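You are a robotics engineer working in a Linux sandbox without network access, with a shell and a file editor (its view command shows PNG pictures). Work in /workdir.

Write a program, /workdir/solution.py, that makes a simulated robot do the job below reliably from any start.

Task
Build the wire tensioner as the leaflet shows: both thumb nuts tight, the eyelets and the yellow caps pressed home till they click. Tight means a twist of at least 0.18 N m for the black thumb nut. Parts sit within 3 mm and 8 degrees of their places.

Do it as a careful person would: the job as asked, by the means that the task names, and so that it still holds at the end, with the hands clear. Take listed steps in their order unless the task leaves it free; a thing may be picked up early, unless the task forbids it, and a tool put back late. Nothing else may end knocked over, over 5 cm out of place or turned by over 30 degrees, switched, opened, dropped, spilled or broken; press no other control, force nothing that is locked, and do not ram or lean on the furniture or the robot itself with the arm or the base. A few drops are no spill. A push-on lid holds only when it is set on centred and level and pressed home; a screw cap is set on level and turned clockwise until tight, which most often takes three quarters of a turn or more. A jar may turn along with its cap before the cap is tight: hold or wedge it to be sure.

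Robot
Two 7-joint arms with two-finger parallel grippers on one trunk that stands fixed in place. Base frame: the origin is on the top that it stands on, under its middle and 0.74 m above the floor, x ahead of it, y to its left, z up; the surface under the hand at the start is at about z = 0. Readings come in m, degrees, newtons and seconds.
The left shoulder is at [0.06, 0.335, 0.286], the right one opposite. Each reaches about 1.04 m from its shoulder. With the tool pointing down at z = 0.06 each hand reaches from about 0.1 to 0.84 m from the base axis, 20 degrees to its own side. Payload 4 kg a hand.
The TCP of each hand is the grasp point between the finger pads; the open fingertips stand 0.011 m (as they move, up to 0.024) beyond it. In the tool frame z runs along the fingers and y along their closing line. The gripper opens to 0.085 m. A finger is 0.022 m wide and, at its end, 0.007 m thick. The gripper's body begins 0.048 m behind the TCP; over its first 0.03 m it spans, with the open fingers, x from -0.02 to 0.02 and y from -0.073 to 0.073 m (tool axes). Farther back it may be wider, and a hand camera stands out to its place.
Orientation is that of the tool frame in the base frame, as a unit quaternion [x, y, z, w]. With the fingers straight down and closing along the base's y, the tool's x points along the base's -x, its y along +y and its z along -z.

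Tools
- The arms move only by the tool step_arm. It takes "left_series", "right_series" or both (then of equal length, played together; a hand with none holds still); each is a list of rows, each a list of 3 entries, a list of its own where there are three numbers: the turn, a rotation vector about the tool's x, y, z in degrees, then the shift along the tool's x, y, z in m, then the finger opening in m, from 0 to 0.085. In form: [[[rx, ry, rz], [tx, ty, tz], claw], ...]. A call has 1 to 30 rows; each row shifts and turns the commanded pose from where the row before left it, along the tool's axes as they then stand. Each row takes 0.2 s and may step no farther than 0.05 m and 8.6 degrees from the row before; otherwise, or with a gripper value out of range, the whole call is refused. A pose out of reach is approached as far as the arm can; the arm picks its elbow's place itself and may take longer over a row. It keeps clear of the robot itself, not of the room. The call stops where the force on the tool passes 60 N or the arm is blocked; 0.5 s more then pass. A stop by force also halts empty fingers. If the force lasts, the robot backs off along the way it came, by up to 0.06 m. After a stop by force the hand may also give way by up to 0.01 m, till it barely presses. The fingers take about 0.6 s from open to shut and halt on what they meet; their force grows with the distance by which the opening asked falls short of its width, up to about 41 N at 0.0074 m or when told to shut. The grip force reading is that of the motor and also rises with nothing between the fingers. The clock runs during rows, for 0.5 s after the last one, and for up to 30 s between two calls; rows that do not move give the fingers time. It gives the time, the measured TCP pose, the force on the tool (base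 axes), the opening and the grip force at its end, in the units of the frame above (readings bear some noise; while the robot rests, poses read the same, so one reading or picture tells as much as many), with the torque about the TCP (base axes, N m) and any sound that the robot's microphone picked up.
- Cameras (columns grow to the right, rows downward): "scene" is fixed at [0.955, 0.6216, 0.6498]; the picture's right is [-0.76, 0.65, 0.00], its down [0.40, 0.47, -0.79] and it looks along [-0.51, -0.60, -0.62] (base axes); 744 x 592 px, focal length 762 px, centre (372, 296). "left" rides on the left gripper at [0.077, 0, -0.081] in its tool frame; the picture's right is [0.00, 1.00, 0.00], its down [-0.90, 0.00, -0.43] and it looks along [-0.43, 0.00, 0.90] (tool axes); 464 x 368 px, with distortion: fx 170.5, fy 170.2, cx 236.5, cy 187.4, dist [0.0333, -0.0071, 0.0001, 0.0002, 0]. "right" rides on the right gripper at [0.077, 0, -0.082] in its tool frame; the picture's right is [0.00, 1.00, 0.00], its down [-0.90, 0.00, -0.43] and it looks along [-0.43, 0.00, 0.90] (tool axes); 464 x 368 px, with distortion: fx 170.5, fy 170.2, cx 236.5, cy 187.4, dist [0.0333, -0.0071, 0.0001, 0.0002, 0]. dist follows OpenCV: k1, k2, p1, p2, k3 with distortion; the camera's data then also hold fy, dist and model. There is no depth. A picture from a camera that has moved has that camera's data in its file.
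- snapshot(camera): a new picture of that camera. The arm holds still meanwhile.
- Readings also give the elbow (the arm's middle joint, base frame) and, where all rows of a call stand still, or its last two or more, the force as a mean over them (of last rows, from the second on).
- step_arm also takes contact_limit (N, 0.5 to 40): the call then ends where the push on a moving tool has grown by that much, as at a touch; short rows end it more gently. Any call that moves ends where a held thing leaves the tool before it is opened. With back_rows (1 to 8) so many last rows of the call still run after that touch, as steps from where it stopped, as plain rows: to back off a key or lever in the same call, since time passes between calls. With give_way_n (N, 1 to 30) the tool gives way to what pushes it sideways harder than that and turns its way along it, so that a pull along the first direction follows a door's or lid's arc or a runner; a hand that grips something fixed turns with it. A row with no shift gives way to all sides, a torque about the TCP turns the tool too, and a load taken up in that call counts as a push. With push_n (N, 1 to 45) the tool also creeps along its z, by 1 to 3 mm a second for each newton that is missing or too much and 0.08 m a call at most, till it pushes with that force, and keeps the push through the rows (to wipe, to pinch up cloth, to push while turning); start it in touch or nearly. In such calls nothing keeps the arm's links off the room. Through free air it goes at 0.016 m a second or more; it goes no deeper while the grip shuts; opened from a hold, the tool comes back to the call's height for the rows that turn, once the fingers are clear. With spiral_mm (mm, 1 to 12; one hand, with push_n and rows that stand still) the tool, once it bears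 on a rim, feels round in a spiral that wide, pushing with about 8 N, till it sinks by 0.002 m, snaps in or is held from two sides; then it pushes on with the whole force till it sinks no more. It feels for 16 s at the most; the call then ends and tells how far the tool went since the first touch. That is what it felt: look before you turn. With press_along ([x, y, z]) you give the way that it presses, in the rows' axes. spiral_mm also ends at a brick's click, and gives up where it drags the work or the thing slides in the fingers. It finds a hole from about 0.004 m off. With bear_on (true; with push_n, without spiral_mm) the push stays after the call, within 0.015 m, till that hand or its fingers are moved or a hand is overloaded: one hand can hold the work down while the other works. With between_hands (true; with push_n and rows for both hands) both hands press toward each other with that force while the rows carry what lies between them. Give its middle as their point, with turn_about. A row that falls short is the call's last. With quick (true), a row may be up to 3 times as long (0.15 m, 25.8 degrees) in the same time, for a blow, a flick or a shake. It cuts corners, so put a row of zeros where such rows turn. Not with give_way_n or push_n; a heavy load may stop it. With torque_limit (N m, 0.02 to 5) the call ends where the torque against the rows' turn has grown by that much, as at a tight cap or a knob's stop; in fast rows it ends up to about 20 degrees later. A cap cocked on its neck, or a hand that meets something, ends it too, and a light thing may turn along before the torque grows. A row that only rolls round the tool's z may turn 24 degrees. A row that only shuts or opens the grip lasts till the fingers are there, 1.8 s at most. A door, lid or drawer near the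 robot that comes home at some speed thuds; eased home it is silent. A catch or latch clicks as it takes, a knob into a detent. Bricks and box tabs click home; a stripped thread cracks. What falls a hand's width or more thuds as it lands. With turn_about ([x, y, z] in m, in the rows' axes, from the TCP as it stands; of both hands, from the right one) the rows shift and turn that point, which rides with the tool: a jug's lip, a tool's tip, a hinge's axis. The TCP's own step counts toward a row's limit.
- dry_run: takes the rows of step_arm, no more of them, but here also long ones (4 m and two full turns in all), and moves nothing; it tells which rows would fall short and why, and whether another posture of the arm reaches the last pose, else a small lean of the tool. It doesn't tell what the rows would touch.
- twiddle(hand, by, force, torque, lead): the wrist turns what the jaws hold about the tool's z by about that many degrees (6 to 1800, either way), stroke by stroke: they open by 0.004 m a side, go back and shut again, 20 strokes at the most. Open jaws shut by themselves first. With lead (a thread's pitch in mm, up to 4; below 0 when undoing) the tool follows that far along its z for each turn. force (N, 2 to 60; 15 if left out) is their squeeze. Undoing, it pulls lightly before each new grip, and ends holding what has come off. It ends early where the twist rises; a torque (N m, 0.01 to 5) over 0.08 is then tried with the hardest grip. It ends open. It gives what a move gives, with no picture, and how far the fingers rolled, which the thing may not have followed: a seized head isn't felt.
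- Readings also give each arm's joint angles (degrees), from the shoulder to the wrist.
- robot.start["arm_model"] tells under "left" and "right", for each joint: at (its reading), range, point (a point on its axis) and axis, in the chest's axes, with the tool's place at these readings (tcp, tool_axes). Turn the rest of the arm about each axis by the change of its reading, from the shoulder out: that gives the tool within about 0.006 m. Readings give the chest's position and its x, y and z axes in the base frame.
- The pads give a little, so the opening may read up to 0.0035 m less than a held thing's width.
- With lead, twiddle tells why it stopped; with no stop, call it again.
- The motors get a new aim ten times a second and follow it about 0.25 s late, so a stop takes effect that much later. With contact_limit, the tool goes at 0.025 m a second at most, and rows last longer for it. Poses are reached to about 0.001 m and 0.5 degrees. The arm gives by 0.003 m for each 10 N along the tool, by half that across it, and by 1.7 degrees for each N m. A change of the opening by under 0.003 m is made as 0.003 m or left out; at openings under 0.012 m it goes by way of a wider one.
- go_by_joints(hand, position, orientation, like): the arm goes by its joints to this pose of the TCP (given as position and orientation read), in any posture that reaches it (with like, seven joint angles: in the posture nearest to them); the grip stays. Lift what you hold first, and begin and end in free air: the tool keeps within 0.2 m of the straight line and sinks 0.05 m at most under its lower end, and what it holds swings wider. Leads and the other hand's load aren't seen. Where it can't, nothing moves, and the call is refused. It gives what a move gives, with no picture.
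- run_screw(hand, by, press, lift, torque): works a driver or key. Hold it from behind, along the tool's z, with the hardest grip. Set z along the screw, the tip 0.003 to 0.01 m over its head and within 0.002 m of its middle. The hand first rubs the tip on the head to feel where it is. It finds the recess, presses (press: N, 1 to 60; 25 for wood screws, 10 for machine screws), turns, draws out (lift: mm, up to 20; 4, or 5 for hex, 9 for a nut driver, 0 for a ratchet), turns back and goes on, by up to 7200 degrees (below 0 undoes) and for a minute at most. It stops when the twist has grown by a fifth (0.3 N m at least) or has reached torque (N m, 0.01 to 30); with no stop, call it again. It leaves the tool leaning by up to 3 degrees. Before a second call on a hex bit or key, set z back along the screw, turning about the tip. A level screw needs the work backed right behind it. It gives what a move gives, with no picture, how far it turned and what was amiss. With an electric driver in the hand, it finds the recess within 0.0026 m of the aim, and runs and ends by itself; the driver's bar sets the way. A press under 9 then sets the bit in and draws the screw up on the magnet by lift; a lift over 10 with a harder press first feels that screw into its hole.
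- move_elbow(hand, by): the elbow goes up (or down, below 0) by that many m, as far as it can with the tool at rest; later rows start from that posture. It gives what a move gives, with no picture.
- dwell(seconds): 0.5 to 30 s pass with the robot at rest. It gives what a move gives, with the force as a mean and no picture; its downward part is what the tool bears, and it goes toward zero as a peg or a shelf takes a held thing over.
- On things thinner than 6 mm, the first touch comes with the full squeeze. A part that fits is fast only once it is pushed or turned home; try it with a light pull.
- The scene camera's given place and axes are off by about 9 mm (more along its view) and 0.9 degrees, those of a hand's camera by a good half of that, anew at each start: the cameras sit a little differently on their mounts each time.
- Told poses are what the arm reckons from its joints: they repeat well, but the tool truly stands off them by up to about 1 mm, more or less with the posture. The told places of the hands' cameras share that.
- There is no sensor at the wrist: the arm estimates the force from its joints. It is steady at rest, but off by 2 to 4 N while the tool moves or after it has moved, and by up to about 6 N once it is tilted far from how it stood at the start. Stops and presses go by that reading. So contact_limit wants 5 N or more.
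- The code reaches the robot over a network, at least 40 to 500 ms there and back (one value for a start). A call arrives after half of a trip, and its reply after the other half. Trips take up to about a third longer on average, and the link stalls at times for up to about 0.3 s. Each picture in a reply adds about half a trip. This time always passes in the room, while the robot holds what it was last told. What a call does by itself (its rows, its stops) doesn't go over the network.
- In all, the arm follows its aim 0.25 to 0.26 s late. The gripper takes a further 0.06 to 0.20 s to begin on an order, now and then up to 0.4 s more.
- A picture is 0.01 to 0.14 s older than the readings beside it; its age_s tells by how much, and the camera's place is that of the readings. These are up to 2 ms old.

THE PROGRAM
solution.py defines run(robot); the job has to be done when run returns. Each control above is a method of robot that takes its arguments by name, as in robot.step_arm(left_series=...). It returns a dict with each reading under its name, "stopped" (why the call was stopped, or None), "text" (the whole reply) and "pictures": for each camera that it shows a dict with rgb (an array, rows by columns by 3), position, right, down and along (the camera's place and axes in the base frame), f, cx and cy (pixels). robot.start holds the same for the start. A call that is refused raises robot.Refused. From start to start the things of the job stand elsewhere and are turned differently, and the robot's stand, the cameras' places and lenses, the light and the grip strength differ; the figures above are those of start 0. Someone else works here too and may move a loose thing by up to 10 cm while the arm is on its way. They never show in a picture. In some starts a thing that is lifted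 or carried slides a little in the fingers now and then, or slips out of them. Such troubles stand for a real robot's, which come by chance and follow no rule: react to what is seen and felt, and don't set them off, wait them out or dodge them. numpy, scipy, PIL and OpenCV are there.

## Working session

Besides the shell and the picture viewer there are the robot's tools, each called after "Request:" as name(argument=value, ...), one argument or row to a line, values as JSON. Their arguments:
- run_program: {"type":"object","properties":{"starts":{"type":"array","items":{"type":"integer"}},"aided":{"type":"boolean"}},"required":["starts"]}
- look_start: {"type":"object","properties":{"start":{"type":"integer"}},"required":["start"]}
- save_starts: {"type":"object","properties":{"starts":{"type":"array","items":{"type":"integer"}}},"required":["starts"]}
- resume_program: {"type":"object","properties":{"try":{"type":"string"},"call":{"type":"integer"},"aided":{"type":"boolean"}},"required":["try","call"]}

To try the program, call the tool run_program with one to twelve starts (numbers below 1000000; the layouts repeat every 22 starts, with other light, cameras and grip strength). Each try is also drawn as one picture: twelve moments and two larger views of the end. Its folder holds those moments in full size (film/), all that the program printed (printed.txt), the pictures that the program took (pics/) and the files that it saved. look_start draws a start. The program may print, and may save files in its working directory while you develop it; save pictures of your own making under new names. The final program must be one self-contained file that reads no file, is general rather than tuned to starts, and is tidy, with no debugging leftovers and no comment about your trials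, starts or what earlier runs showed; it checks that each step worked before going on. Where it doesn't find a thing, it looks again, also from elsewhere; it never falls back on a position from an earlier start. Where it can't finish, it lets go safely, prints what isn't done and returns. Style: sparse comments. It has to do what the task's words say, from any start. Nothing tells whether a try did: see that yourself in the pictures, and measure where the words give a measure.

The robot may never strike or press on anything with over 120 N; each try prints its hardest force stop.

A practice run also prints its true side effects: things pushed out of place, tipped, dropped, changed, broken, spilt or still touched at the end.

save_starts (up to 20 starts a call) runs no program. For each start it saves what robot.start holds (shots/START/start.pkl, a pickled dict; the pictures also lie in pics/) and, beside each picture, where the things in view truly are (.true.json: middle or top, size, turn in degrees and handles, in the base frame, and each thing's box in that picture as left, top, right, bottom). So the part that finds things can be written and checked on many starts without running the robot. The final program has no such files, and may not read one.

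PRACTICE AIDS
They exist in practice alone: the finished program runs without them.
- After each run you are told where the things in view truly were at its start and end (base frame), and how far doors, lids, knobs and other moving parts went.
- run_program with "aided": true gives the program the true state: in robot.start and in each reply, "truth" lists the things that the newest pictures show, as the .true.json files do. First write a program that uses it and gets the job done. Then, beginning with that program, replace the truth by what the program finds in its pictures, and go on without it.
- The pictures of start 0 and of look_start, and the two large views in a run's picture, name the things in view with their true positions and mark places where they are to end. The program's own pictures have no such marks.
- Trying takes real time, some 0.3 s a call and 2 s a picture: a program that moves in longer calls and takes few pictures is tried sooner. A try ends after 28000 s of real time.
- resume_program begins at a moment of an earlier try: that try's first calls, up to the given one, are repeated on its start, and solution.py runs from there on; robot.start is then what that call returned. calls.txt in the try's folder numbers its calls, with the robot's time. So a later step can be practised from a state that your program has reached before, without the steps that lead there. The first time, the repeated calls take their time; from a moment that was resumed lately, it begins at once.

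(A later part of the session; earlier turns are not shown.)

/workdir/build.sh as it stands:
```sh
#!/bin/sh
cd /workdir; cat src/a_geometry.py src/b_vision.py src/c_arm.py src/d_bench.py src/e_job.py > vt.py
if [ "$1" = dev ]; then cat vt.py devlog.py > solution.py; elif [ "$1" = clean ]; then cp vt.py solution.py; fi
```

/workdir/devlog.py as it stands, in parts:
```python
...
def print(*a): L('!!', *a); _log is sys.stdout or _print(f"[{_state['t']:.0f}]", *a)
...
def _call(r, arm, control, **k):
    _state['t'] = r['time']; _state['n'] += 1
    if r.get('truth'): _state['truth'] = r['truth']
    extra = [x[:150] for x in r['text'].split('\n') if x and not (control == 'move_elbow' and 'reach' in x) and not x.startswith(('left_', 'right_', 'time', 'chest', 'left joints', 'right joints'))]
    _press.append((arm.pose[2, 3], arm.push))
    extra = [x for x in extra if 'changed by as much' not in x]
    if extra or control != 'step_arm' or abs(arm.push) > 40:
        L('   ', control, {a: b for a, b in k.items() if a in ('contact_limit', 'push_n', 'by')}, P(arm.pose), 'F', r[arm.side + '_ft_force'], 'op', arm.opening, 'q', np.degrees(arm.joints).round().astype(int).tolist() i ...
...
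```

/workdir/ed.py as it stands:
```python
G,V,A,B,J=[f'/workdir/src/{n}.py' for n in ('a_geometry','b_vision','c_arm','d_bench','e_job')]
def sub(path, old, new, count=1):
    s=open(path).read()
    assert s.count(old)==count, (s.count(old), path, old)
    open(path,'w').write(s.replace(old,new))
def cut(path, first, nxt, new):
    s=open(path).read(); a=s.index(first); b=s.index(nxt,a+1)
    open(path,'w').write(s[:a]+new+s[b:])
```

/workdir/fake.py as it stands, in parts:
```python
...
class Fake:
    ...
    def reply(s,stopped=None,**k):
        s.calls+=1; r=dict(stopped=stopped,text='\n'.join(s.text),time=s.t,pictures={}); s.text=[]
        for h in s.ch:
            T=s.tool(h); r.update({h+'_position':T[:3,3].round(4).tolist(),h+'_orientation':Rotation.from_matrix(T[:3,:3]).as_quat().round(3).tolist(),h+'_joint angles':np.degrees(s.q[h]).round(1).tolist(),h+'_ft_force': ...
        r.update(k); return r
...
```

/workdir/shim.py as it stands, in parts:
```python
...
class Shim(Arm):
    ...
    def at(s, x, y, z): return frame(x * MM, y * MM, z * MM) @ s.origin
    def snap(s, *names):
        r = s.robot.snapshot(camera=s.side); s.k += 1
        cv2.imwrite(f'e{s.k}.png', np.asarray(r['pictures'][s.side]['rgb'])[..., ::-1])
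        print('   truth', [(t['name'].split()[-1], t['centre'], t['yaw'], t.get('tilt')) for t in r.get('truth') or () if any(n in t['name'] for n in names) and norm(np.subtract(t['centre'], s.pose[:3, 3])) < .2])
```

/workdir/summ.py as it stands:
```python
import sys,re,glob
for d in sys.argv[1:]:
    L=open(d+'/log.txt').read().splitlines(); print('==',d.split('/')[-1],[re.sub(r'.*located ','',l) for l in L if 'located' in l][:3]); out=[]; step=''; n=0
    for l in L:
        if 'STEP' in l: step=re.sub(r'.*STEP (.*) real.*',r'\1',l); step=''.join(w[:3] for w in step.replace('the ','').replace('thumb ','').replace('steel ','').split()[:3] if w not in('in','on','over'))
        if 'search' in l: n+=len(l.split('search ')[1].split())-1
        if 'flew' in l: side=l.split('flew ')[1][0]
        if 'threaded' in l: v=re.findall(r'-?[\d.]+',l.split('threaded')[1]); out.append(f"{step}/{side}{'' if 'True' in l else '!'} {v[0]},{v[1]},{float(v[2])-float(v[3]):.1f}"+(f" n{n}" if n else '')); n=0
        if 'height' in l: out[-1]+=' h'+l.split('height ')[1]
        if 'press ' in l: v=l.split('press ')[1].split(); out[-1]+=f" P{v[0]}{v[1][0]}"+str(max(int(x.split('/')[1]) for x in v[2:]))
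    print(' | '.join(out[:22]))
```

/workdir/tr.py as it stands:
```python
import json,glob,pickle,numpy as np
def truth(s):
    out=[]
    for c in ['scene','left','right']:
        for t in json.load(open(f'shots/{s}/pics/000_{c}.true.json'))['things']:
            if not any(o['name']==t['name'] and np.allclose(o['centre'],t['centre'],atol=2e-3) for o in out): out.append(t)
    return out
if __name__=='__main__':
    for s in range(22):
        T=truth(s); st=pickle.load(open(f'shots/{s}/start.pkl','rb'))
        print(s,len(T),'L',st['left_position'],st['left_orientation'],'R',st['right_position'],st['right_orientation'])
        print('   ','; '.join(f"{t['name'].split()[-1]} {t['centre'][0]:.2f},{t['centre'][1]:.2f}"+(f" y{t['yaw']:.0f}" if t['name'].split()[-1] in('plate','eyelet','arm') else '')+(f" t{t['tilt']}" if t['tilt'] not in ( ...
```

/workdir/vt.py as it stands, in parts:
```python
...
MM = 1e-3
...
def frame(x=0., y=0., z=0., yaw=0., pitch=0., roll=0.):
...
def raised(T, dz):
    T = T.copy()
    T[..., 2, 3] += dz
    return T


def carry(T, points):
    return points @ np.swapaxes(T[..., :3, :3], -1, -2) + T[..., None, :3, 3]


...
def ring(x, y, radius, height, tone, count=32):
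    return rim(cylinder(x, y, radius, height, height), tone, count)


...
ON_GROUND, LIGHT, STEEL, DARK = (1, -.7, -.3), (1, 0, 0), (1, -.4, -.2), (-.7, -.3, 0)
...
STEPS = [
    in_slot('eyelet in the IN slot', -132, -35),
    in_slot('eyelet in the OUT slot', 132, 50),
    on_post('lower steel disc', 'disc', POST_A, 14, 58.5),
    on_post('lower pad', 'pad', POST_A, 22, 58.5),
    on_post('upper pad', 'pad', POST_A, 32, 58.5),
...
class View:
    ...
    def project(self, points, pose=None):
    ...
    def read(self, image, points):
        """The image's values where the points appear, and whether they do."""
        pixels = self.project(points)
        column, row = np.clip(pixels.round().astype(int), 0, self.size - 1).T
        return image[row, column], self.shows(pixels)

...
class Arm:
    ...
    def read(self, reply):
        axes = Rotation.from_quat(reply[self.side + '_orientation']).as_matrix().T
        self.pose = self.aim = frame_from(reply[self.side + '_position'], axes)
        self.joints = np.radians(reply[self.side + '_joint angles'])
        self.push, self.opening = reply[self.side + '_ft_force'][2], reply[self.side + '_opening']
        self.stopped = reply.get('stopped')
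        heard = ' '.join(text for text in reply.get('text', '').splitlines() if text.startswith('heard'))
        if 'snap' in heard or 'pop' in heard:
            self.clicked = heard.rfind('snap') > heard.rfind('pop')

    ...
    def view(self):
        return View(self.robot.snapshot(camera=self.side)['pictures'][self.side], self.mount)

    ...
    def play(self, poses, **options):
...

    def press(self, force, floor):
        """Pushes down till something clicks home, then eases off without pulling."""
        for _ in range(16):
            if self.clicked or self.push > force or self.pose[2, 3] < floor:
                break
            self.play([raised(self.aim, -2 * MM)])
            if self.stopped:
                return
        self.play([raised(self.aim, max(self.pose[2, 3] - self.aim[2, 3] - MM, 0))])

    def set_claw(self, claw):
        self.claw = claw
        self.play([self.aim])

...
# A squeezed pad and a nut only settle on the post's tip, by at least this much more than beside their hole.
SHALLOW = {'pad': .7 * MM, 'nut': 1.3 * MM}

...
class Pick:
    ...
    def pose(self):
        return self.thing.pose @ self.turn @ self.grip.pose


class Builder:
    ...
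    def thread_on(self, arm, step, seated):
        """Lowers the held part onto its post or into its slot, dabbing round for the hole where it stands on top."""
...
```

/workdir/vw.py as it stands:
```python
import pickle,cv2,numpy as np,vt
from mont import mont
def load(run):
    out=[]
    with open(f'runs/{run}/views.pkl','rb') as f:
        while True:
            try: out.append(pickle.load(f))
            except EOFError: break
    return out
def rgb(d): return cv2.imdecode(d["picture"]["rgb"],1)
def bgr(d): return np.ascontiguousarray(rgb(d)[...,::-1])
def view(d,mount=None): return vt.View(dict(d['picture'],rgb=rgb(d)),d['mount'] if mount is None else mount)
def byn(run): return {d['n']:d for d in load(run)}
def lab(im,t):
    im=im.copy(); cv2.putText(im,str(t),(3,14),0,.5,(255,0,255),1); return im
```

Request:
resume_program(
  try="023_start2",
  call=172,
  aided=true,
)

```text
start 2: the program ran to its end; ended at 208 s after 13 calls; force stops 0; side effects: wt eyelet is still touched; picture: runs/024_start2/film.png
truly, at the start (base frame, m): tensioner plate middle [0.55, -0.055, 0.029], turned 0.0 degrees; steel pressure disc middle [0.362, -0.029, 0.004], turned 167.0 degrees; white wiper pad middle [0.333, -0.107, 0.005], turned -15.0 degrees; white wiper pad middle [0.478, -0.179, 0.005], turned -100.0 degrees; steel pressure disc middle [0.475, -0.291, 0.004], turned -44.0 degrees; tension wheel middle [0.49, 0.145, 0.008], turned -153.0 degrees; orange dancer arm middle [0.735, 0.139, 0.016], turned 96.0 degrees; pink guide pulley middle [0.632, 0.173, 0.006], turned -111.0 degrees; pink guide pulley middle [0.831, 0.04, 0.006], turned -118.0 degrees; black thumb nut middle [0.314, 0.029, 0.008], turned 7.0 degrees; black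 thumb nut middle [0.259, 0.019, 0.008], turned 64.0 degrees; yellow retaining cap middle [0.601, -0.199, 0.007], turned 5.0 degrees; yellow retaining cap middle [0.534, 0.074, 0.007], turned 60.0 degrees; yellow retaining cap middle [0.756, -0.213, 0.007], turned 156.0 degrees; red wire eyelet middle [0.69, -0.19, 0.007], turned -171.0 degrees; red wire eyelet middle [0.786, -0.07, 0.007], turned -25.0 degrees
truly, at the end (base frame, m): tensioner plate middle [0.55, -0.055, 0.029], turned 0.0 degrees; steel pressure disc middle [0.362, -0.029, 0.004], turned 167.0 degrees; white wiper pad middle [0.333, -0.107, 0.005], turned -15.0 degrees; white wiper pad middle [0.478, -0.179, 0.005], turned -100.0 degrees; steel pressure disc middle [0.475, -0.291, 0.004], turned -44.0 degrees; tension wheel middle [0.49, 0.145, 0.008], turned -153.0 degrees; orange dancer arm middle [0.735, 0.139, 0.016], turned 96.0 degrees; pink guide pulley middle [0.632, 0.173, 0.006], turned -111.0 degrees; pink guide pulley middle [0.831, 0.04, 0.006], turned -118.0 degrees; black thumb nut middle [0.314, 0.029, 0.008], turned 7.0 degrees; black thumb nut middle [0.259, 0.019, 0.008], turned 64.0 degrees; yellow retaining cap middle [0.601, -0.199, 0.007], turned 5.0 degrees; yellow retaining cap middle [0.534, 0.074, 0.007], turned 60.0 degrees; yellow retaining cap middle [0.756, -0.213, 0.007], turned 156.0 degrees; red wire eyelet middle [0.682, -0.005, 0.023], turned 180.0 degrees; red wire eyelet middle [0.419, -0.09, 0.024], turned 0.0 degrees
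   truth [('plate', [0.55, -0.055, 0.029], 0.0, 0), ('eyelet', [0.682, -0.004, 0.034], 180.0, 1)]
 aim [ 0.  0. -4.] at [ 0.6  0.4 -3.6] rot [0. 0. 0.] F [-1.9, 1.6, -1.6] T [-0.21, -0.45, -0.23] op 0.022 t 201 
 aim [ 0.   0.  -5.5] at [ 0.6  0.4 -3.6] rot [-0.   0.1  0. ] F [-2.0, 1.5, -0.8] T [-0.21, -0.47, -0.24] op 0.022 t 201 
 aim [ 0.  0. -7.] at [ 0.5  0.3 -4.1] rot [-0.   0.3  0.1] F [-2.6, 0.3, 1.0] T [-0.17, -0.55, -0.15] op 0.022 t 202 
 aim [ 0.5  0.3 -8.5] at [ 0.4 -0.2 -4.7] rot [-0.1  0.1  0.2] F [-5.4, -0.2, 4.4] T [-0.2, -0.49, -0.21] op 0.022 t 203 
 aim [  0.4  -0.2 -10. ] at [ 0.3 -0.3 -4.9] rot [-0.1  0.3  0.2] F [-5.5, -0.8, 5.8] T [-0.17, -0.45, -0.18] op 0.022 t 204 
 aim [  0.3  -0.3 -11.5] at [ 0.3 -0.4 -5. ] rot [-0.1  0.4  0.2] F [-6.3, -1.2, 7.2] T [-0.15, -0.48, -0.17] op 0.022 t 204 
 aim [  0.3  -0.4 -13. ] at [ 0.2 -0.4 -5. ] rot [-0.1  0.5  0.2] F [-6.9, -1.4, 8.8] T [-0.17, -0.45, -0.18] op 0.022 t 205 
 aim [  0.2  -0.4 -14.5] at [ 0.5 -0.3 -7.7] rot [-0.   0.3  0.4] F [-6.0, 0.5, 10.5] T [-0.31, -0.12, -0.35] op 0.022 t 206 
 aim [  0.5  -0.3 -16. ] at [ 0.4 -0.3 -7.8] rot [0.1 0.5 0.4] F [-7.6, -0.1, 12.6] T [-0.32, -0.16, -0.36] op 0.022 t 207 
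 aim [  0.4  -0.3 -17.5] at [ 0.4 -0.3 -8.1] rot [0.1 0.5 0.4] F [-8.6, -0.3, 13.2] T [-0.31, -0.25, -0.36] op 0.022 t 208 
 aim [  0.4  -0.3 -19. ] at [  0.7  -0.3 -11.7] rot [0.  0.4 0.5] F [-5.8, 0.3, 8.9] T [-0.27, -0.24, -0.35] op 0.022 t 208 ['heard: snap']
   truth [('plate', [0.55, -0.055, 0.029], 0.0, 0), ('eyelet', [0.682, -0.005, 0.023], 180.0, 0)]
```

```bash
cd /workdir; cat > x1.py <<'EOF'
def probe(a, x, y, limit=15):
    a.play([a.at(x, y, 0)] * 2); f0 = np.array(a.last[a.side + '_ft_force']); out = []
    a.play([a.at(x, y, -4)])
    for i in range(14):
        a.play([frame(0, 0, -2 * MM) @ a.aim]); f = np.array(a.last[a.side + '_ft_force'])
        p = (a.pose - a.origin)[:3, 3] * 1e3
        out.append(f'{p[0]:.1f},{p[1]:.1f},{p[2]:.1f}/{f[0]:.0f},{f[1]:.0f},{f[2]:.0f}')
        if a.clicked or a.push > limit: break
    print((x, y), a.clicked, ' '.join(out))
    if not a.clicked: a.play([a.at(x, y, 0)] * 2); a.snap('eyelet', 'plate')
    return a.clicked
def run(robot):
    a = Shim(robot, 'right')
    for x, y in [(4, 0), (0, 4), (0, -4), (-5, 0), (2.5, 0), (0, 2.5), (1.5, 0), (0, 1.5)]:
        if probe(a, x, y): break
    a.snap('eyelet', 'plate')
EOF
cat vt.py shim.py x1.py > solution.py
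```

```text
(no output)
```

Request:
resume_program(
  try="023_start2",
  call=172,
  aided=true,
)

```text
start 2: the program ran to its end; ended at 261 s after 83 calls; force stops 0; side effects: wt eyelet is still touched; picture: runs/025_start2/film.png
truly, at the start (base frame, m): tensioner plate middle [0.55, -0.055, 0.029], turned 0.0 degrees; steel pressure disc middle [0.362, -0.029, 0.004], turned 167.0 degrees; white wiper pad middle [0.333, -0.107, 0.005], turned -15.0 degrees; white wiper pad middle [0.478, -0.179, 0.005], turned -100.0 degrees; steel pressure disc middle [0.475, -0.291, 0.004], turned -44.0 degrees; tension wheel middle [0.49, 0.145, 0.008], turned -153.0 degrees; orange dancer arm middle [0.735, 0.139, 0.016], turned 96.0 degrees; pink guide pulley middle [0.632, 0.173, 0.006], turned -111.0 degrees; pink guide pulley middle [0.831, 0.04, 0.006], turned -118.0 degrees; black thumb nut middle [0.314, 0.029, 0.008], turned 7.0 degrees; black thumb nut middle [0.259, 0.019, 0.008], turned 64.0 degrees; yellow retaining cap middle [0.601, -0.199, 0.007], turned 5.0 degrees; yellow retaining cap middle [0.534, 0.074, 0.007], turned 60.0 degrees; yellow retaining cap middle [0.756, -0.213, 0.007], turned 156.0 degrees; red wire eyelet middle [0.69, -0.19, 0.007], turned -171.0 degrees; red wire eyelet middle [0.786, -0.07, 0.007], turned -25.0 degrees
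truly, at the end (base frame, m): tensioner plate middle [0.549, -0.055, 0.029], turned 0.0 degrees; steel pressure disc middle [0.362, -0.029, 0.004], turned 167.0 degrees; white wiper pad middle [0.333, -0.107, 0.005], turned -15.0 degrees; white wiper pad middle [0.478, -0.179, 0.005], turned -100.0 degrees; steel pressure disc middle [0.475, -0.291, 0.004], turned -44.0 degrees; tension wheel middle [0.49, 0.145, 0.008], turned -153.0 degrees; orange dancer arm middle [0.735, 0.139, 0.016], turned 96.0 degrees; pink guide pulley middle [0.632, 0.173, 0.006], turned -111.0 degrees; pink guide pulley middle [0.831, 0.04, 0.006], turned -118.0 degrees; black thumb nut middle [0.314, 0.029, 0.008], turned 7.0 degrees; black thumb nut middle [0.259, 0.019, 0.008], turned 64.0 degrees; yellow retaining cap middle [0.601, -0.199, 0.007], turned 5.0 degrees; yellow retaining cap middle [0.534, 0.074, 0.007], turned 60.0 degrees; yellow retaining cap middle [0.756, -0.213, 0.007], turned 156.0 degrees; red wire eyelet middle [0.683, -0.003, 0.036], turned -180.0 degrees; red wire eyelet middle [0.418, -0.09, 0.024], turned 0.0 degrees
(4, 0) False 4.7,0.6,-2.2/-3,0,5 5.1,0.8,-2.3/-2,0,7 5.1,0.8,-2.3/-4,-0,10 5.1,0.9,-2.4/-5,-1,13 5.5,0.9,-2.9/-7,-1,15
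   truth [('plate', [0.55, -0.055, 0.029], 0.0, 0), ('eyelet', [0.686, -0.004, 0.035], 180.0, 2)]
(0, 4) False 1.5,4.4,-2.5/-1,2,5 1.4,4.4,-2.6/-3,1,8 1.3,4.4,-2.6/-4,0,10 1.3,4.4,-2.7/-5,-0,13 1.5,4.6,-2.8/-6,-1,16
   truth [('plate', [0.55, -0.055, 0.029], 0.0, 0), ('eyelet', [0.683, -0.001, 0.035], 180.0, 2)]
(0, -4) False 1.1,-4.4,-2.7/-3,0,4 1.1,-4.3,-2.7/-4,-0,6 1.4,-4.1,-2.9/-5,-1,10 1.8,-3.8,-3.0/-6,-1,12 1.7,-3.8,-3.0/-5,0,13 1.6,-3.8,-3.1/-7,-1,16
   truth [('plate', [0.55, -0.055, 0.029], 0.0, 0), ('eyelet', [0.682, -0.009, 0.035], 180.0, 2)]
(-5, 0) False -3.3,-0.4,-2.7/-1,1,5 -2.9,-0.1,-2.8/-3,0,7 -2.9,0.0,-2.9/-4,-1,9 -2.9,0.0,-2.9/-3,0,10 -2.6,0.3,-3.0/-5,-2,14 -2.6,0.3,-3.0/-6,-2,16
   truth [('plate', [0.55, -0.055, 0.029], 0.0, 0), ('eyelet', [0.678, -0.004, 0.035], 180.0, 2)]
(2.5, 0) False 3.7,-0.4,-2.9/-2,0,3 3.6,-0.4,-3.0/-3,-0,6 3.6,-0.4,-3.0/-6,-1,10 3.5,-0.4,-3.1/-8,-2,12 3.6,-0.4,-3.1/-8,-2,15 4.2,-0.3,-3.4/-9,-3,16
   truth [('plate', [0.55, -0.055, 0.029], 0.0, 0), ('eyelet', [0.685, -0.004, 0.035], 180.0, 6)]
(0, 2.5) False 1.2,2.0,-2.7/-2,1,4 1.1,2.0,-2.8/-3,1,6 1.1,2.0,-2.8/-4,0,9 1.0,2.0,-2.9/-6,-1,12 1.4,2.0,-2.9/-7,-2,15 2.1,2.0,-2.9/-7,-2,17
   truth [('plate', [0.55, -0.055, 0.029], 0.0, 0), ('eyelet', [0.682, -0.002, 0.036], -180.0, 9)]
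(1.5, 0) False 3.8,-0.6,-4.3/1,3,1 3.9,-0.5,-5.2/-2,1,2 3.8,-0.3,-5.8/-3,0,5 3.9,-0.4,-6.8/-4,0,5 3.8,-0.4,-7.0/-6,-1,8 3.6,-0.3,-7.3/-7,-1,11 3.6,-0.3,-7.5/-8,-2,14 3.6,-0.4,-7.6/-9,-2,15
   truth [('plate', [0.55, -0.055, 0.029], 0.0, 0), ('eyelet', [0.684, -0.004, 0.035], -180.0, 7)]
(0, 1.5) False 2.4,0.7,-4.1/-2,0,1 2.6,0.1,-4.9/-1,-0,5 2.6,0.1,-5.0/-1,-0,7 2.5,-0.2,-5.4/-2,-1,9 2.7,-0.2,-7.6/-4,-2,8 2.7,-0.2,-7.8/-5,-2,9 2.7,-0.3,-7.9/-6,-3,12 2.8,-0.3,-8.3/-8,-4,16
   truth [('plate', [0.549, -0.055, 0.029], 0.0, 0), ('eyelet', [0.683, -0.003, 0.036], -180.0, 6)]
   truth [('plate', [0.549, -0.055, 0.029], 0.0, 0), ('eyelet', [0.683, -0.003, 0.036], -180.0, 6)]
```

```bash
cd /workdir; cat > p.py <<'EOF'
from ed import *
sub(A, "self.push, self.opening = reply[self.side + '_ft_force'][2], reply[self.side + '_opening']",
 "self.force, self.opening = np.array(reply[self.side + '_ft_force']), reply[self.side + '_opening']")
cut(A, "    def press(self", "    def set_claw", '''    def press(self, force, floor):
        """Pushes down, giving way sideways, till something clicks home; then eases off without pulling."""
        start = self.force
        for _ in range(24):
            if self.clicked or self.force[2] > force or self.pose[2, 3] < floor:
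                break
            sideways = np.clip(.2 * (self.force - start)[:2], -.8, .8)
            self.play([frame(*sideways * MM, -2 * MM) @ self.aim])
            if self.stopped:
                return
        self.play([raised(self.aim, max(self.pose[2, 3] - self.aim[2, 3] - MM, 0))])

''')
sub(J, "SHALLOW = {'pad': .7 * MM, 'nut': 1.3 * MM}", "SHALLOW = {'pad': .7 * MM, 'nut': 1.3 * MM, 'eyelet': MM}")
s=open('devlog.py').read().replace('arm.push','arm.force[2]'); open('devlog.py','w').write(s)
EOF
python p.py; ./build.sh; cat > x1.py <<'EOF'
def trial(robot, side, dx=0, dy=0):
    a = Shim(robot, side); a.snap('eyelet', 'plate'); out = []
    call = a.call
    def logged(c, **k):
        r = call(c, **k); p = (a.pose - a.origin)[:3, 3] * 1e3; f = a.force
        out.append(f'{p[0]:.1f},{p[1]:.1f},{p[2]:.1f}/{f[0]:.0f},{f[1]:.0f},{f[2]:.0f}'); return r
    a.call = logged
    seated = a.at(dx, dy, -13)
    print(Builder.thread_on(None, a, STEPS[0], seated), ' '.join(out)); out.clear(); a.snap('eyelet')
    a.press(26, seated[2, 3] - 2 * MM); print(a.clicked, ' '.join(out)); a.snap('eyelet', 'plate')
def run(robot): trial(robot, 'right', 2.5, 1)
EOF
cat vt.py shim.py x1.py > solution.py; grep -n "flew\|feel" runs/023_start7/log.txt | sed -n 14,30p | cut -c1-120; awk '$2>=140 && $2<=160' runs/023_start7/calls.txt
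```

```text
24:[33 68s]   flew left (490,-66,50 h17 t50) [74, 56, 13, 94, 63, 45, -137]
25:[34 70s]     feel free [-0.3  0.5  0.3] F 2.0
28:[39 79s]   flew left (343,273,118 h-47 t0) [-12, 18, -28, 130, 15, 34, 20]
30:[41 81s]   flew left (342,272,64 h-45 t-40) [15, 49, -16, 102, 23, 72, 0]
31:[45 85s]     feel touch [ 0.1 -0.3  5.4] F -0.9
33:[52 95s]     feel free [ 0.1 -0.1  3.9] F 8.6
38:[61 104s]   flew left (341,272,119 h-46 t-0) [-10, 18, -26, 130, 15, 35, 18]
43:[63 108s]   flew left (496,-116,107 h-4 t-0) [41, 54, -10, 60, 8, 67, -47]
47:[65 109s]   flew left (490,-116,106 h-5 t0) [42, 53, -10, 62, 9, 66, -47]
48:[67 111s]   flew left (491,-116,50 h-5 t-0) [41, 57, -10, 64, 9, 60, -47]
49:[68 114s]     feel free [-0.2 -0.3 -0.7] F -0.2
53:[72 123s]   flew left (267,586,249 h50 t-0) [-41, 7, 12, 111, -2, 63, 3]
54:[73 127s]   flew right (503,-116,106 h-4 t-15) [27, 46, 10, 78, -14, 71, -18]
58:[75 129s]   flew right (484,-187,106 h-19 t-15) [21, 40, 12, 90, -17, 64, -20]
59:[77 131s]   flew right (477,-185,53 h-18 t-15) [21, 45, 12, 93, -19, 58, -17]
60:[78 133s]     feel free [ 0.2 -0.3 -0.5] F 2.3
63:[82 141s]   flew right (648,-59,106 h-105 t-15) [22, 50, 8, 68, -22, 56, -111]
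107 141.0 s move_elbow
108 141.1 s snapshot
109 141.4 s dry_run
110 142.5 s step_arm
111 144.9 s step_arm
112 146.0 s step_arm
113 146.9 s step_arm
114 147.1 s dry_run
115 148.2 s step_arm
116 148.3 s snapshot
117 148.7 s dry_run
118 152.5 s step_arm
119 152.7 s dry_run
120 158.9 s step_arm
```

Request:
resume_program(
  try="023_start2",
  call=172,
  aided=true,
)

```text
start 2: the program ran to its end; ended at 215 s after 18 calls; force stops 0; side effects: wt eyelet is still touched; picture: runs/026_start2/film.png
truly, at the start (base frame, m): tensioner plate middle [0.55, -0.055, 0.029], turned 0.0 degrees; steel pressure disc middle [0.362, -0.029, 0.004], turned 167.0 degrees; white wiper pad middle [0.333, -0.107, 0.005], turned -15.0 degrees; white wiper pad middle [0.478, -0.179, 0.005], turned -100.0 degrees; steel pressure disc middle [0.475, -0.291, 0.004], turned -44.0 degrees; tension wheel middle [0.49, 0.145, 0.008], turned -153.0 degrees; orange dancer arm middle [0.735, 0.139, 0.016], turned 96.0 degrees; pink guide pulley middle [0.632, 0.173, 0.006], turned -111.0 degrees; pink guide pulley middle [0.831, 0.04, 0.006], turned -118.0 degrees; black thumb nut middle [0.314, 0.029, 0.008], turned 7.0 degrees; black thumb nut middle [0.259, 0.019, 0.008], turned 64.0 degrees; yellow retaining cap middle [0.601, -0.199, 0.007], turned 5.0 degrees; yellow retaining cap middle [0.534, 0.074, 0.007], turned 60.0 degrees; yellow retaining cap middle [0.756, -0.213, 0.007], turned 156.0 degrees; red wire eyelet middle [0.69, -0.19, 0.007], turned -171.0 degrees; red wire eyelet middle [0.786, -0.07, 0.007], turned -25.0 degrees
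truly, at the end (base frame, m): tensioner plate middle [0.55, -0.055, 0.029], turned 0.0 degrees; steel pressure disc middle [0.362, -0.029, 0.004], turned 167.0 degrees; white wiper pad middle [0.333, -0.107, 0.005], turned -15.0 degrees; white wiper pad middle [0.478, -0.179, 0.005], turned -100.0 degrees; steel pressure disc middle [0.475, -0.291, 0.004], turned -44.0 degrees; tension wheel middle [0.49, 0.145, 0.008], turned -153.0 degrees; orange dancer arm middle [0.735, 0.139, 0.016], turned 96.0 degrees; pink guide pulley middle [0.632, 0.173, 0.006], turned -111.0 degrees; pink guide pulley middle [0.831, 0.04, 0.006], turned -118.0 degrees; black thumb nut middle [0.314, 0.029, 0.008], turned 7.0 degrees; black thumb nut middle [0.259, 0.019, 0.008], turned 64.0 degrees; yellow retaining cap middle [0.601, -0.199, 0.007], turned 5.0 degrees; yellow retaining cap middle [0.534, 0.074, 0.007], turned 60.0 degrees; yellow retaining cap middle [0.756, -0.213, 0.007], turned 156.0 degrees; red wire eyelet middle [0.683, -0.005, 0.023], turned 180.0 degrees; red wire eyelet middle [0.419, -0.089, 0.024], turned 0.0 degrees
   truth [('plate', [0.55, -0.055, 0.029], 0.0, 0), ('eyelet', [0.682, -0.004, 0.034], 180.0, 1)]
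True 3.5,0.8,-0.1/-0,2,-1 3.3,0.8,-0.1/-0,2,-1 2.1,1.4,0.2/-0,3,-2 3.0,-3.4,-2.8/-3,1,4 2.9,1.2,-2.9/-2,1,4 2.0,1.9,-2.7/-3,3,4 1.4,0.2,-4.4/-4,-0,4 1.2,0.2,-4.4/-3,-0,5
   truth [('eyelet', [0.683, -0.004, 0.03], 180.0, 2)]
True 1.2,0.1,-4.6/-4,-1,6 1.3,-0.5,-5.1/-5,-0,8 1.3,-0.2,-7.3/-3,-0,8 1.3,-0.3,-7.5/-6,-1,11 1.2,-0.3,-7.8/-5,-2,12 1.0,-0.4,-11.8/-4,-0,10 1.2,-0.4,-11.6/2,1,2
   truth [('plate', [0.55, -0.055, 0.029], 0.0, 0), ('eyelet', [0.683, -0.005, 0.023], 180.0, 1)]
```

```bash
cd /workdir; sed -n 64,84p runs/023_start7/log.txt | cut -c1-150; awk '$2>=165 && $2<=185' runs/023_start7/calls.txt; sed -i "s/^def run.*/def run(robot): trial(robot, 'left')/" x1.py; cat vt.py shim.py x1.py > solution.py
```

```text
[84 142s]   flew right (650,-49,53 h-105 t-15) [23, 55, 7, 69, -24, 50, -110]
[85 145s]     feel free [-0.   0.1  1.1] F 4.8
[85 145s]     let go, part at (650.0,-49.9,0.1 y-105.1)
[88 148s]   flew right (647,-60,106 h-105 t-15) [22, 50, 8, 69, -23, 55, -110]
[89 148s]   aside (647,-60,106 h-105 t-15)
[89 148s]   pick left eyelet (650.9,-50.2,0.0 y-106.3) (656,-33,24 h-106 t58) direct e3.7 s0.80 w0.94
[90 152s]   flew right (388,-335,330 h-0 t0) [-6, 3, -5, 99, 0, 78, 0]
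[92 161s]     move_elbow {'by': 0.2} (666.1,0.9,82.9 y-106.2) F [-0.2, -0.2, 1.9] op 0.0349 q [2, 76, -16, 43, -42, 78, 115] []
[92 161s]   flew left (666,1,83 h-106 t58) [2, 76, -16, 43, -42, 78, 115]
[94 162s]   flew left (654,-32,49 h-105 t58) [4, 77, -16, 47, -45, 72, 118]
[95 165s]     feel free [0.7 0.5 0.5] F 1.8
[98 168s]   took (650.0,-49.6,0.0 y-104.7) s0.80 op 22.0 in hand [0.3 0.  1.2]
[100 173s]     move_elbow {'by': 0.2} (584.7,143.3,123.1 y-45.6) F [0.4, -2.2, -1.9] op 0.022 q [28, 44, 16, 78, -12, 60, 35] []
[100 173s]   flew left (585,143,123 h-46 t-0) [28, 44, 16, 78, -12, 60, 35]
[101 173s]     plate (444.0,219.3,-0.4 y-45.8) [([0.445, 0.216], -45.0)] uncovered 0 lever 
[102 176s]   flew left (584,147,67 h-46 t-32) [30, 73, 20, 33, -5, 104, 27]
[106 180s]     feel touch [ 0.8 -1.4  7.1] F -1.7
[110 186s]     search True 0.7,-1.0:1.1/4 0.5,-0.6:1.0/3 0.6,-1.1:1.4/4
[111 186s]     feel free [-0.2  0.   5.2] F 8.3
[141 236s]     search False 0.5,-1.3:-3.6/11 0.4,-1.2:-3.7/12 0.5,-1.5:-3.6/12 0.6,-1.3:-3.6/12 0.2,-1.3:-3.7/12 0.7,-1.6:-3.5/14 0.4,-1.2:-3.7/11 0.4
[141 236s]     threaded False [ 0.8 -1.   5.1] rest 4.0 entry 9.0
126 166.2 s step_arm
127 166.4 s snapshot
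128 168.3 s step_arm
129 168.7 s dry_run
130 172.1 s step_arm
131 173.3 s move_elbow
132 173.5 s snapshot
133 173.8 s dry_run
134 175.6 s step_arm
135 176.5 s step_arm
136 177.3 s step_arm
137 178.2 s step_arm
138 179.7 s step_arm
139 181.4 s step_arm
140 183.0 s step_arm
141 184.7 s step_arm
```

Request:
resume_program(
  try="023_start7",
  call=137,
  aided=true,
)

```text
start 7: the program ran to its end; ended at 195 s after 18 calls; force stops 0; side effects: wt eyelet is still touched; picture: runs/027_start7/film.png
truly, at the start (base frame, m): tensioner plate middle [0.445, 0.216, 0.029], turned -45.0 degrees; steel pressure disc middle [0.565, -0.029, 0.004], turned 16.0 degrees; white wiper pad middle [0.721, 0.115, 0.005], turned 51.0 degrees; white wiper pad middle [0.725, -0.02, 0.005], turned 63.0 degrees; steel pressure disc middle [0.799, 0.205, 0.004], turned 28.0 degrees; tension wheel middle [0.266, -0.155, 0.008], turned 72.0 degrees; orange dancer arm middle [0.161, 0.032, 0.016], turned -65.0 degrees; pink guide pulley middle [0.428, -0.003, 0.006], turned 134.0 degrees; pink guide pulley middle [0.17, -0.077, 0.006], turned -30.0 degrees; black thumb nut middle [0.651, 0.045, 0.008], turned 32.0 degrees; black thumb nut middle [0.556, -0.118, 0.008], turned 116.0 degrees; yellow retaining cap middle [0.091, 0.005, 0.007], turned 21.0 degrees; yellow retaining cap middle [0.22, -0.009, 0.007], turned -145.0 degrees; yellow retaining cap middle [0.404, -0.133, 0.007], turned 50.0 degrees; red wire eyelet middle [0.494, -0.117, 0.007], turned -4.0 degrees; red wire eyelet middle [0.505, -0.061, 0.007], turned 17.0 degrees
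truly, at the end (base frame, m): tensioner plate middle [0.445, 0.216, 0.029], turned -45.0 degrees; steel pressure disc middle [0.565, -0.029, 0.004], turned 16.0 degrees; white wiper pad middle [0.721, 0.115, 0.005], turned 51.0 degrees; white wiper pad middle [0.725, -0.02, 0.005], turned 63.0 degrees; steel pressure disc middle [0.799, 0.205, 0.004], turned 28.0 degrees; tension wheel middle [0.266, -0.155, 0.008], turned 72.0 degrees; orange dancer arm middle [0.161, 0.032, 0.016], turned -65.0 degrees; pink guide pulley middle [0.428, -0.003, 0.006], turned 134.0 degrees; pink guide pulley middle [0.17, -0.077, 0.006], turned -30.0 degrees; black thumb nut middle [0.651, 0.045, 0.008], turned 32.0 degrees; black thumb nut middle [0.556, -0.118, 0.008], turned 116.0 degrees; yellow retaining cap middle [0.091, 0.005, 0.007], turned 21.0 degrees; yellow retaining cap middle [0.22, -0.009, 0.007], turned -145.0 degrees; yellow retaining cap middle [0.404, -0.133, 0.007], turned 50.0 degrees; red wire eyelet middle [0.573, 0.158, 0.023], turned -46.0 degrees; red wire eyelet middle [0.327, 0.285, 0.023], turned -46.0 degrees
   truth [('plate', [0.445, 0.216, 0.029], -45.0, 0), ('eyelet', [0.573, 0.16, 0.035], -46.0, 1)]
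True 0.0,0.0,0.0/1,-1,-2 -4.0,-4.1,-3.7/3,-1,4 0.4,-0.6,-4.4/3,-1,3 -0.5,0.3,-3.8/-1,0,6 -0.1,-1.9,-5.0/1,-0,3 0.0,-2.0,-5.4/0,1,4
   truth [('eyelet', [0.573, 0.158, 0.03], -46.0, 2)]
True 0.2,-1.8,-6.1/0,1,6 0.2,-1.8,-6.5/0,1,8 0.1,-2.1,-7.3/0,1,10 0.1,-2.1,-7.8/0,1,12 0.2,-2.3,-8.8/1,1,15 0.4,-2.4,-9.0/-1,1,18 0.3,-2.4,-9.1/0,2,20 0.2,-2.4,-12.8/0,-0,16 -0.1,-2.3,-12.6/4,-0,0
   truth [('plate', [0.445, 0.216, 0.029], -45.0, 0), ('eyelet', [0.573, 0.158, 0.023], -46.0, 2)]
```

```bash
cd /workdir; for s in 0 2 3 5 10 12; do python summ.py runs/023_start$s | tail -1 | tr '|' '\n' | grep -E "nut" | tr '\n' '|'; echo; done; awk '/STEP thumb nut over the wheel/,/STEP dancer/' runs/023_start0/log.txt | cut -c1-330
```

```text
 nutdis/r 0.6,0.3,-0.5 n2 h5.1 h5.3 h-0.2 | nutwhe/l -0.1,0.2,0.5 n2 h-2.6 h-3.5 h1.6 hNone h0.5 |
 nutdis/r 0.4,0.3,0.1 n2 h5.3 h5.4 h-0.5 | nutwhe/r 0.3,-0.1,0.2 n2 h-3.8 h-3.8 h1.9 hNone hNone |
 nutdis/r -0.3,0.5,-0.7 n2 h5.5 h4.9 h-0.6 | nutwhe/r 0.5,0.1,0.9 n2 hNone h-2.0 hNone h0.7 |
 nutdis/r -0.,0.5,-0.3 n2 h5.5 h5.1 h-0.3 | nutwhe/l 0.1,-0.6,0.3 n2 h-3.5 h-3.3 h3.4 hNone h0.2 |
 nutdis/l 0.9,-0.1,0.1 n2 h5.4 h5.3 h-0.8 | nutwhe/r -0.4,0.2,0.5 n2 h-2.7 h6.9 hNone |
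 nutdis/l -0.6,-0.2,-1.0 n2 h5.1 h4.8 h-1.0 | nutwhe/r 0.,-0.4,0.6 n2 h-3.6 h-3.5 hNone h1.8 hNone |
[433 878s] STEP thumb nut over the wheel real 1222
[433 878s]   pick left nut (616.2,284.0,0.0 y0.0) (616,284,25 h0 t0) direct e2.2 s0.69 w0.23
[434 882s]   flew right (390,-335,330 h-0 t-0) [12, 3, 14, 99, -1, 78, 2]
[435 886s]   flew left (616,285,105 h0 t-0) [0, 45, -8, 78, 7, 57, -10]
[437 889s]   flew left (616,281,50 h-0 t-0) [0, 50, -9, 81, 8, 50, -11]
[438 891s]     feel free [-0.2 -0.1 -0.9] F 1.9
[441 894s]   took (615.7,283.1,0.0 y0.0) s0.97 op 26.0 in hand [ 0.2  0.  -0.7]
[442 896s]   flew left (456,132,134 h-25 t-0) [16, 31, -16, 101, 11, 49, -12]
[443 896s]     plate (464.3,100.4,-0.3 y-9.0) [([0.463, 0.101], -9.0)] uncovered 0 lever 
[444 898s]   flew left (458,132,79 h-24 t0) [17, 36, -14, 104, 12, 41, -14]
[450 904s]     search True -1.6,-4.9:-0.1/9 -0.1,0.2:2.0/6
[450 904s]     threaded True [-0.1  0.2  6.5] rest 6.0 entry 8.5
[450 904s]     let go, part at (457.1,132.2,36.2 y-23.8)
[453 908s]   flew left (457,132,134 h-24 t-0) [16, 31, -15, 101, 10, 50, -12]
[454 908s]     plate (463.8,100.5,-0.2 y-9.0) [([0.463, 0.101], -9.0)] uncovered  lever 
[454 908s]     height -2.6
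[455 912s]   flew left (271,588,250 h50 t0) [-38, 7, 15, 110, -2, 63, 3]
[456 917s]   flew right (456,132,133 h51 t0) [47, 49, -6, 63, 5, 68, -1]
[457 917s]     plate (463.0,100.4,0.0 y-9.7) [([0.463, 0.101], -9.0)] uncovered  lever 
[457 917s]     height -3.5
[458 919s]   flew right (456,132,81 h51 t0) [47, 53, -5, 66, 5, 61, -2]
[462 982s]     twiddle {'by': 800} (455.6,132.4,54.4 y-29.4) F [2.7, -0.5, 1.3] op 0.0387 q [54, 54, 10, 69, -10, 58, -72] ['fingers rolled: 800.0', 'strokes: 6']
[463 1043s]     twiddle {'by': 800} (456.1,132.0,54.3 y-109.4) F [2.7, -0.8, 0.2] op 0.0384 q [63, 56, 28, 70, -27, 60, -141] ['fingers rolled: 800.0', 'strokes: 6']
[466 1045s]     plate (463.3,100.2,-0.1 y-9.7) [([0.463, 0.1], -9.0)] uncovered  lever 
[466 1045s]     height 1.6
[466 1045s] !! the thumb nut over the wheel is not tight
[466 1045s] STEP thumb nut over the wheel real 1488
[467 1051s]   flew right (457,132,135 h51 t-0) [45, 49, -8, 63, 6, 68, -2]
[468 1051s]     plate (463.3,100.3,-0.1 y-9.7) [([0.463, 0.1], -9.0)] uncovered  lever 
[468 1051s]     height None
[469 1052s]   flew right (456,132,80 h50 t-0) [46, 53, -7, 66, 7, 61, -3]
[471 1106s]     twiddle {'by': 800} (456.2,132.3,61.2 y28.2) F [0.9, -0.1, -0.1] op 0.0397 q [48, 54, -4, 68, 4, 58, -24] ['fingers rolled: 553.0', 'strokes: 6', 'stopped: the twist at the wrist rose to the torque asked for']
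[472 1118s]     twiddle {'by': 90} (456.0,132.2,61.0 y27.9) F [2.2, 0.8, 1.5] op 0.0387 q [48, 54, -3, 68, 4, 58, -24] ['fingers rolled: 1.0', 'strokes: 2', 'stopped: the twist at the wrist rose to the torque asked for']
[475 1120s]     plate (463.3,100.7,0.4 y-9.7) [([0.463, 0.1], -9.0)] uncovered  lever 
[475 1120s]     height 0.5
[475 1120s] STEP dancer arm real 1590
```

```bash
cd /workdir; cat mont.py; cat > t_h.py <<'EOF'
import sys,cv2,numpy as np,vt
from vt import *
from vw import *
def crop(d,pt,half=40,S=5):
    v=view(d); c=v.project(np.array([pt]))[0]; im=bgr(d)
    M=np.array([[S,0,(half-c[0])*S],[0,S,(half-c[1])*S]],float)
    return cv2.warpAffine(im,M,(2*half*S,2*half*S),flags=cv2.INTER_CUBIC),v,M
if __name__=='__main__':
    B=byn('023_start0'); ims=[]
    for n,pl,h in((454,(463.8,100.5,-.2,-9),6),(457,(463,100.4,0,-9.7),6),(475,(463.3,100.7,.4,-9.7),1)):
        P=frame(pl[0]*MM,pl[1]*MM,pl[2]*MM,pl[3])@raised(STEPS[8].seat,h*MM)
        im,v,M=crop(B[n],raised(P,8*MM)[:3,3],36)
        for z in(0,16):
            for p in v.project(carry(P,ring(0,0,13,z,LIGHT)[:,:3])): cv2.circle(im,tuple((M@np.r_[p,1]).round().astype(int)),1,(0,255,255) if z else (255,0,255),-1)
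        ims.append(im)
    cv2.imwrite('v/h.png',np.hstack(ims))
EOF
python t_h.py
```

```text
import sys,cv2,numpy as np
def mont(ims,out,cols=3,scale=1.0):
    ims=[cv2.imread(i) if isinstance(i,str) else i for i in ims]
    h=max(i.shape[0] for i in ims); w=max(i.shape[1] for i in ims)
    rows=(len(ims)+cols-1)//cols
    W=np.zeros((rows*h,cols*w,3),np.uint8)
    for k,i in enumerate(ims): W[(k//cols)*h:(k//cols)*h+i.shape[0],(k%cols)*w:(k%cols)*w+i.shape[1]]=i
    if scale!=1: W=cv2.resize(W,None,fx=scale,fy=scale,interpolation=cv2.INTER_CUBIC if scale>1 else cv2.INTER_AREA)
    cv2.imwrite(out,W)
if __name__=='__main__':
    mont(sys.argv[4:],sys.argv[1],int(sys.argv[2]),float(sys.argv[3]))
```

View /workdir/v/h.png

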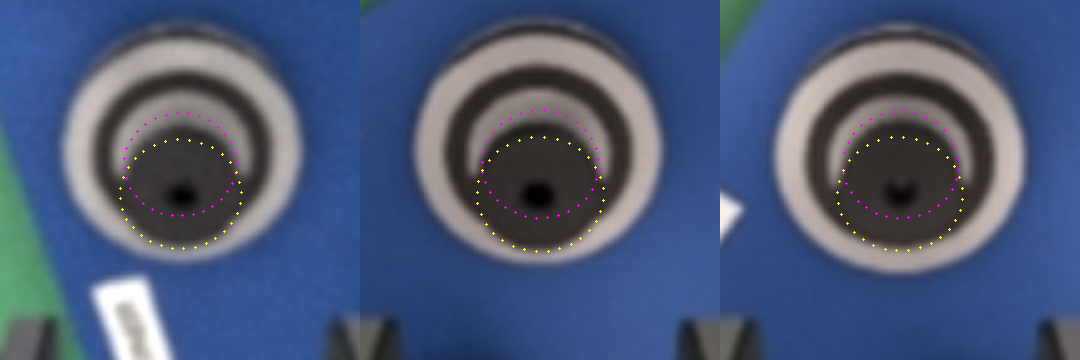

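```bash
cd /workdir; grep -E "BEARINGS" runs/023_start3/log.txt | cut -c1-500; awk '/STEP cap on the dancer/,0' runs/023_start3/log.txt | cut -c1-200 | head -30; cat t_why.py; cat t_feas.py; python -c "
from tr import truth
for t in truth(3): print(t['name'],t['centre'],t['yaw'])"
```

```text
[26 48s] BEARINGS (575.8,-101.0,0.0 y2.2) eyelet 518,-243; eyelet 419,62; pulley 418,-11; cap 395,-126; cap 367,-243; pad 492,-19; disc 318,239; disc 255,254; nut 157,99; pad 404,217; nut 139,-4; lever 180,-301; cap 270,-299; plain 429,-92; pulley 345,-320; wheel 460,140
[464 954s] STEP cap on the dancer arm real 1434
[464 954s] !! found no cap that can be taken and fitted
[464 954s] STEP cap on the dancer arm real 1434
[465 957s]   flew left (285,141,259 h-40 t-15) [40, 12, 0, 104, 0, 78, 0]
[467 958s]   flew left (378,63,259 h-40 t-1) [40, 18, 0, 95, 0, 68, 0]
[468 958s] !! found no cap that can be taken and fitted
[468 958s] STEP cap on the dancer arm real 1438
[469 960s]   flew left (377,63,261 h-40 t-14) [41, 27, 2, 81, -1, 86, 1]
[471 963s]   flew left (357,332,260 h-0 t-15) [13, 13, 17, 104, -3, 79, 5]
[473 966s]   flew left (108,38,261 h-80 t-15) [65, 14, -19, 102, 4, 79, -5]
[475 969s]   flew left (265,-30,259 h-60 t25) [50, 3, -11, 119, 1, 33, -1]
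[476 969s] !! found no cap that can be taken and fitted
[476 969s] STEP cap on the dancer arm real 1448
[477 971s]   flew left (286,141,260 h-40 t-15) [38, 13, -2, 103, 0, 79, 0]
[479 974s]   flew left (377,62,260 h-40 t-0) [41, 17, 1, 95, 0, 68, 0]
[480 974s] !! found no cap that can be taken and fitted
[480 974s] STEP cap on the dancer arm real 1452
[481 975s]   flew left (378,64,260 h-40 t-15) [41, 28, 1, 80, 0, 87, 1]
[483 978s]   flew left (356,332,259 h-0 t-15) [12, 13, 16, 104, -3, 79, 5]
[485 981s]   flew left (107,37,258 h-80 t-16) [65, 15, -20, 102, 4, 79, -6]
[488 984s]   flew left (265,-31,259 h-60 t25) [50, 3, -11, 119, 2, 33, -2]
[489 984s] !! found no cap that can be taken and fitted
[489 984s] STEP cap on the dancer arm real 1462
[490 986s]   flew left (286,140,260 h-40 t-15) [38, 12, -2, 104, 0, 79, 0]
[492 989s]   flew left (376,64,259 h-40 t-0) [40, 17, 0, 95, 0, 68, 0]
[493 989s] !! found no cap that can be taken and fitted
[493 989s] STEP cap on the dancer arm real 1467
[494 990s]   flew left (378,63,261 h-40 t-15) [40, 28, 1, 80, 0, 87, 1]
[496 993s]   flew left (356,332,261 h0 t-15) [12, 13, 16, 103, -2, 80, 4]
[498 997s]   flew left (106,39,259 h-80 t-15) [64, 14, -20, 102, 4, 79, -6]
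import sys,fake,vt,numpy as np
from vt import *
old=Builder.choose_pick
def cp(s,step):
    th=list(s.bench.things)
    try: return old(s,step)
    except Retry:
        for t in th:
            if t.kind==step.kind or t.colour==KINDS[step.kind].colour and t.colour!='plain' or any(gap(t.pose,u.pose)<.08 for u in th if u.kind==step.kind):
                print(t.kind,t.colour,(t.pose[:3,3]*1e3).round(),round(yaw_of(t.pose)),(t.prisms[0]*1e3).round(),round(t.seen_from,2),round(t.support,2))
        print('leaf',(s.bench.leaflet[:2,3]*1e3).round(),yaw_of(s.bench.leaflet),'true',(s.robot.leaflet[:2,3]*1e3).round(),[((o.pose[:2,3]*1e3).round(),round(yaw_of(o.pose))) for o in s.robot.objs if o.kind==step.kind and not o.step]); sys.exit()
Builder.choose_pick=cp
vt.run(fake.Fake(int(sys.argv[1])))
import sys,fake,vt,numpy as np
from vt import *
def setup(n):
    F=fake.Fake(n); b=Builder(F); B=b.bench; B.plate,B.leaflet=F.plate,F.leaflet; b.pilot.choose_parking()
    B.things=[Thing(o.kind,KINDS[o.kind].colour,o.pose,KINDS[o.kind].prisms,.2,1,1) for o in F.objs]
    return F,b,B
if __name__=='__main__':
  for n in map(int,sys.argv[1:]):
    F,b,B=setup(n); out=[]
    for t in B.things:
        K=KINDS[t.kind]; e=min((b.pilot.grip_efforts(a,t.pose@K.turns,K.moving,target=t).min(1)).min() for a in b.arms)
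        if e>4: out.append(f'{t.kind}@{t.pose[0,3]*1e3:.0f},{t.pose[1,3]*1e3:.0f}:{e:.1f}')
    se=[]
    for st in STEPS:
        e=[b.seat_efforts(a,st,KINDS[st.kind].fitting).min() for a in b.arms]; B.fitted.append(st)
        se.append(f'{min(e):.1f}')
    print(n,'plate',(F.plate[:2,3]*1e3).round(),round(yaw_of(F.plate)),'seats',' '.join(se),'| picks',' '.join(out),flush=True)
tensioner plate [0.295, 0.0, 0.029] -90.0
steel pressure disc [0.319, 0.24, 0.004] -68.0
white wiper pad [0.404, 0.215, 0.005] -62.0
white wiper pad [0.491, -0.019, 0.005] -174.0
steel pressure disc [0.256, 0.255, 0.004] 64.0
tension wheel [0.463, 0.14, 0.008] -2.0
orange dancer arm [0.18, -0.301, 0.016] 99.0
pink guide pulley [0.419, -0.011, 0.006] -104.0
pink guide pulley [0.345, -0.321, 0.006] -124.0
black thumb nut [0.139, -0.004, 0.008] -46.0
black thumb nut [0.157, 0.1, 0.008] 95.0
yellow retaining cap [0.368, -0.246, 0.007] -169.0
yellow retaining cap [0.396, -0.128, 0.007] -68.0
yellow retaining cap [0.269, -0.301, 0.007] -122.0
red wire eyelet [0.42, 0.062, 0.007] 99.0
red wire eyelet [0.519, -0.241, 0.007] 160.0
```

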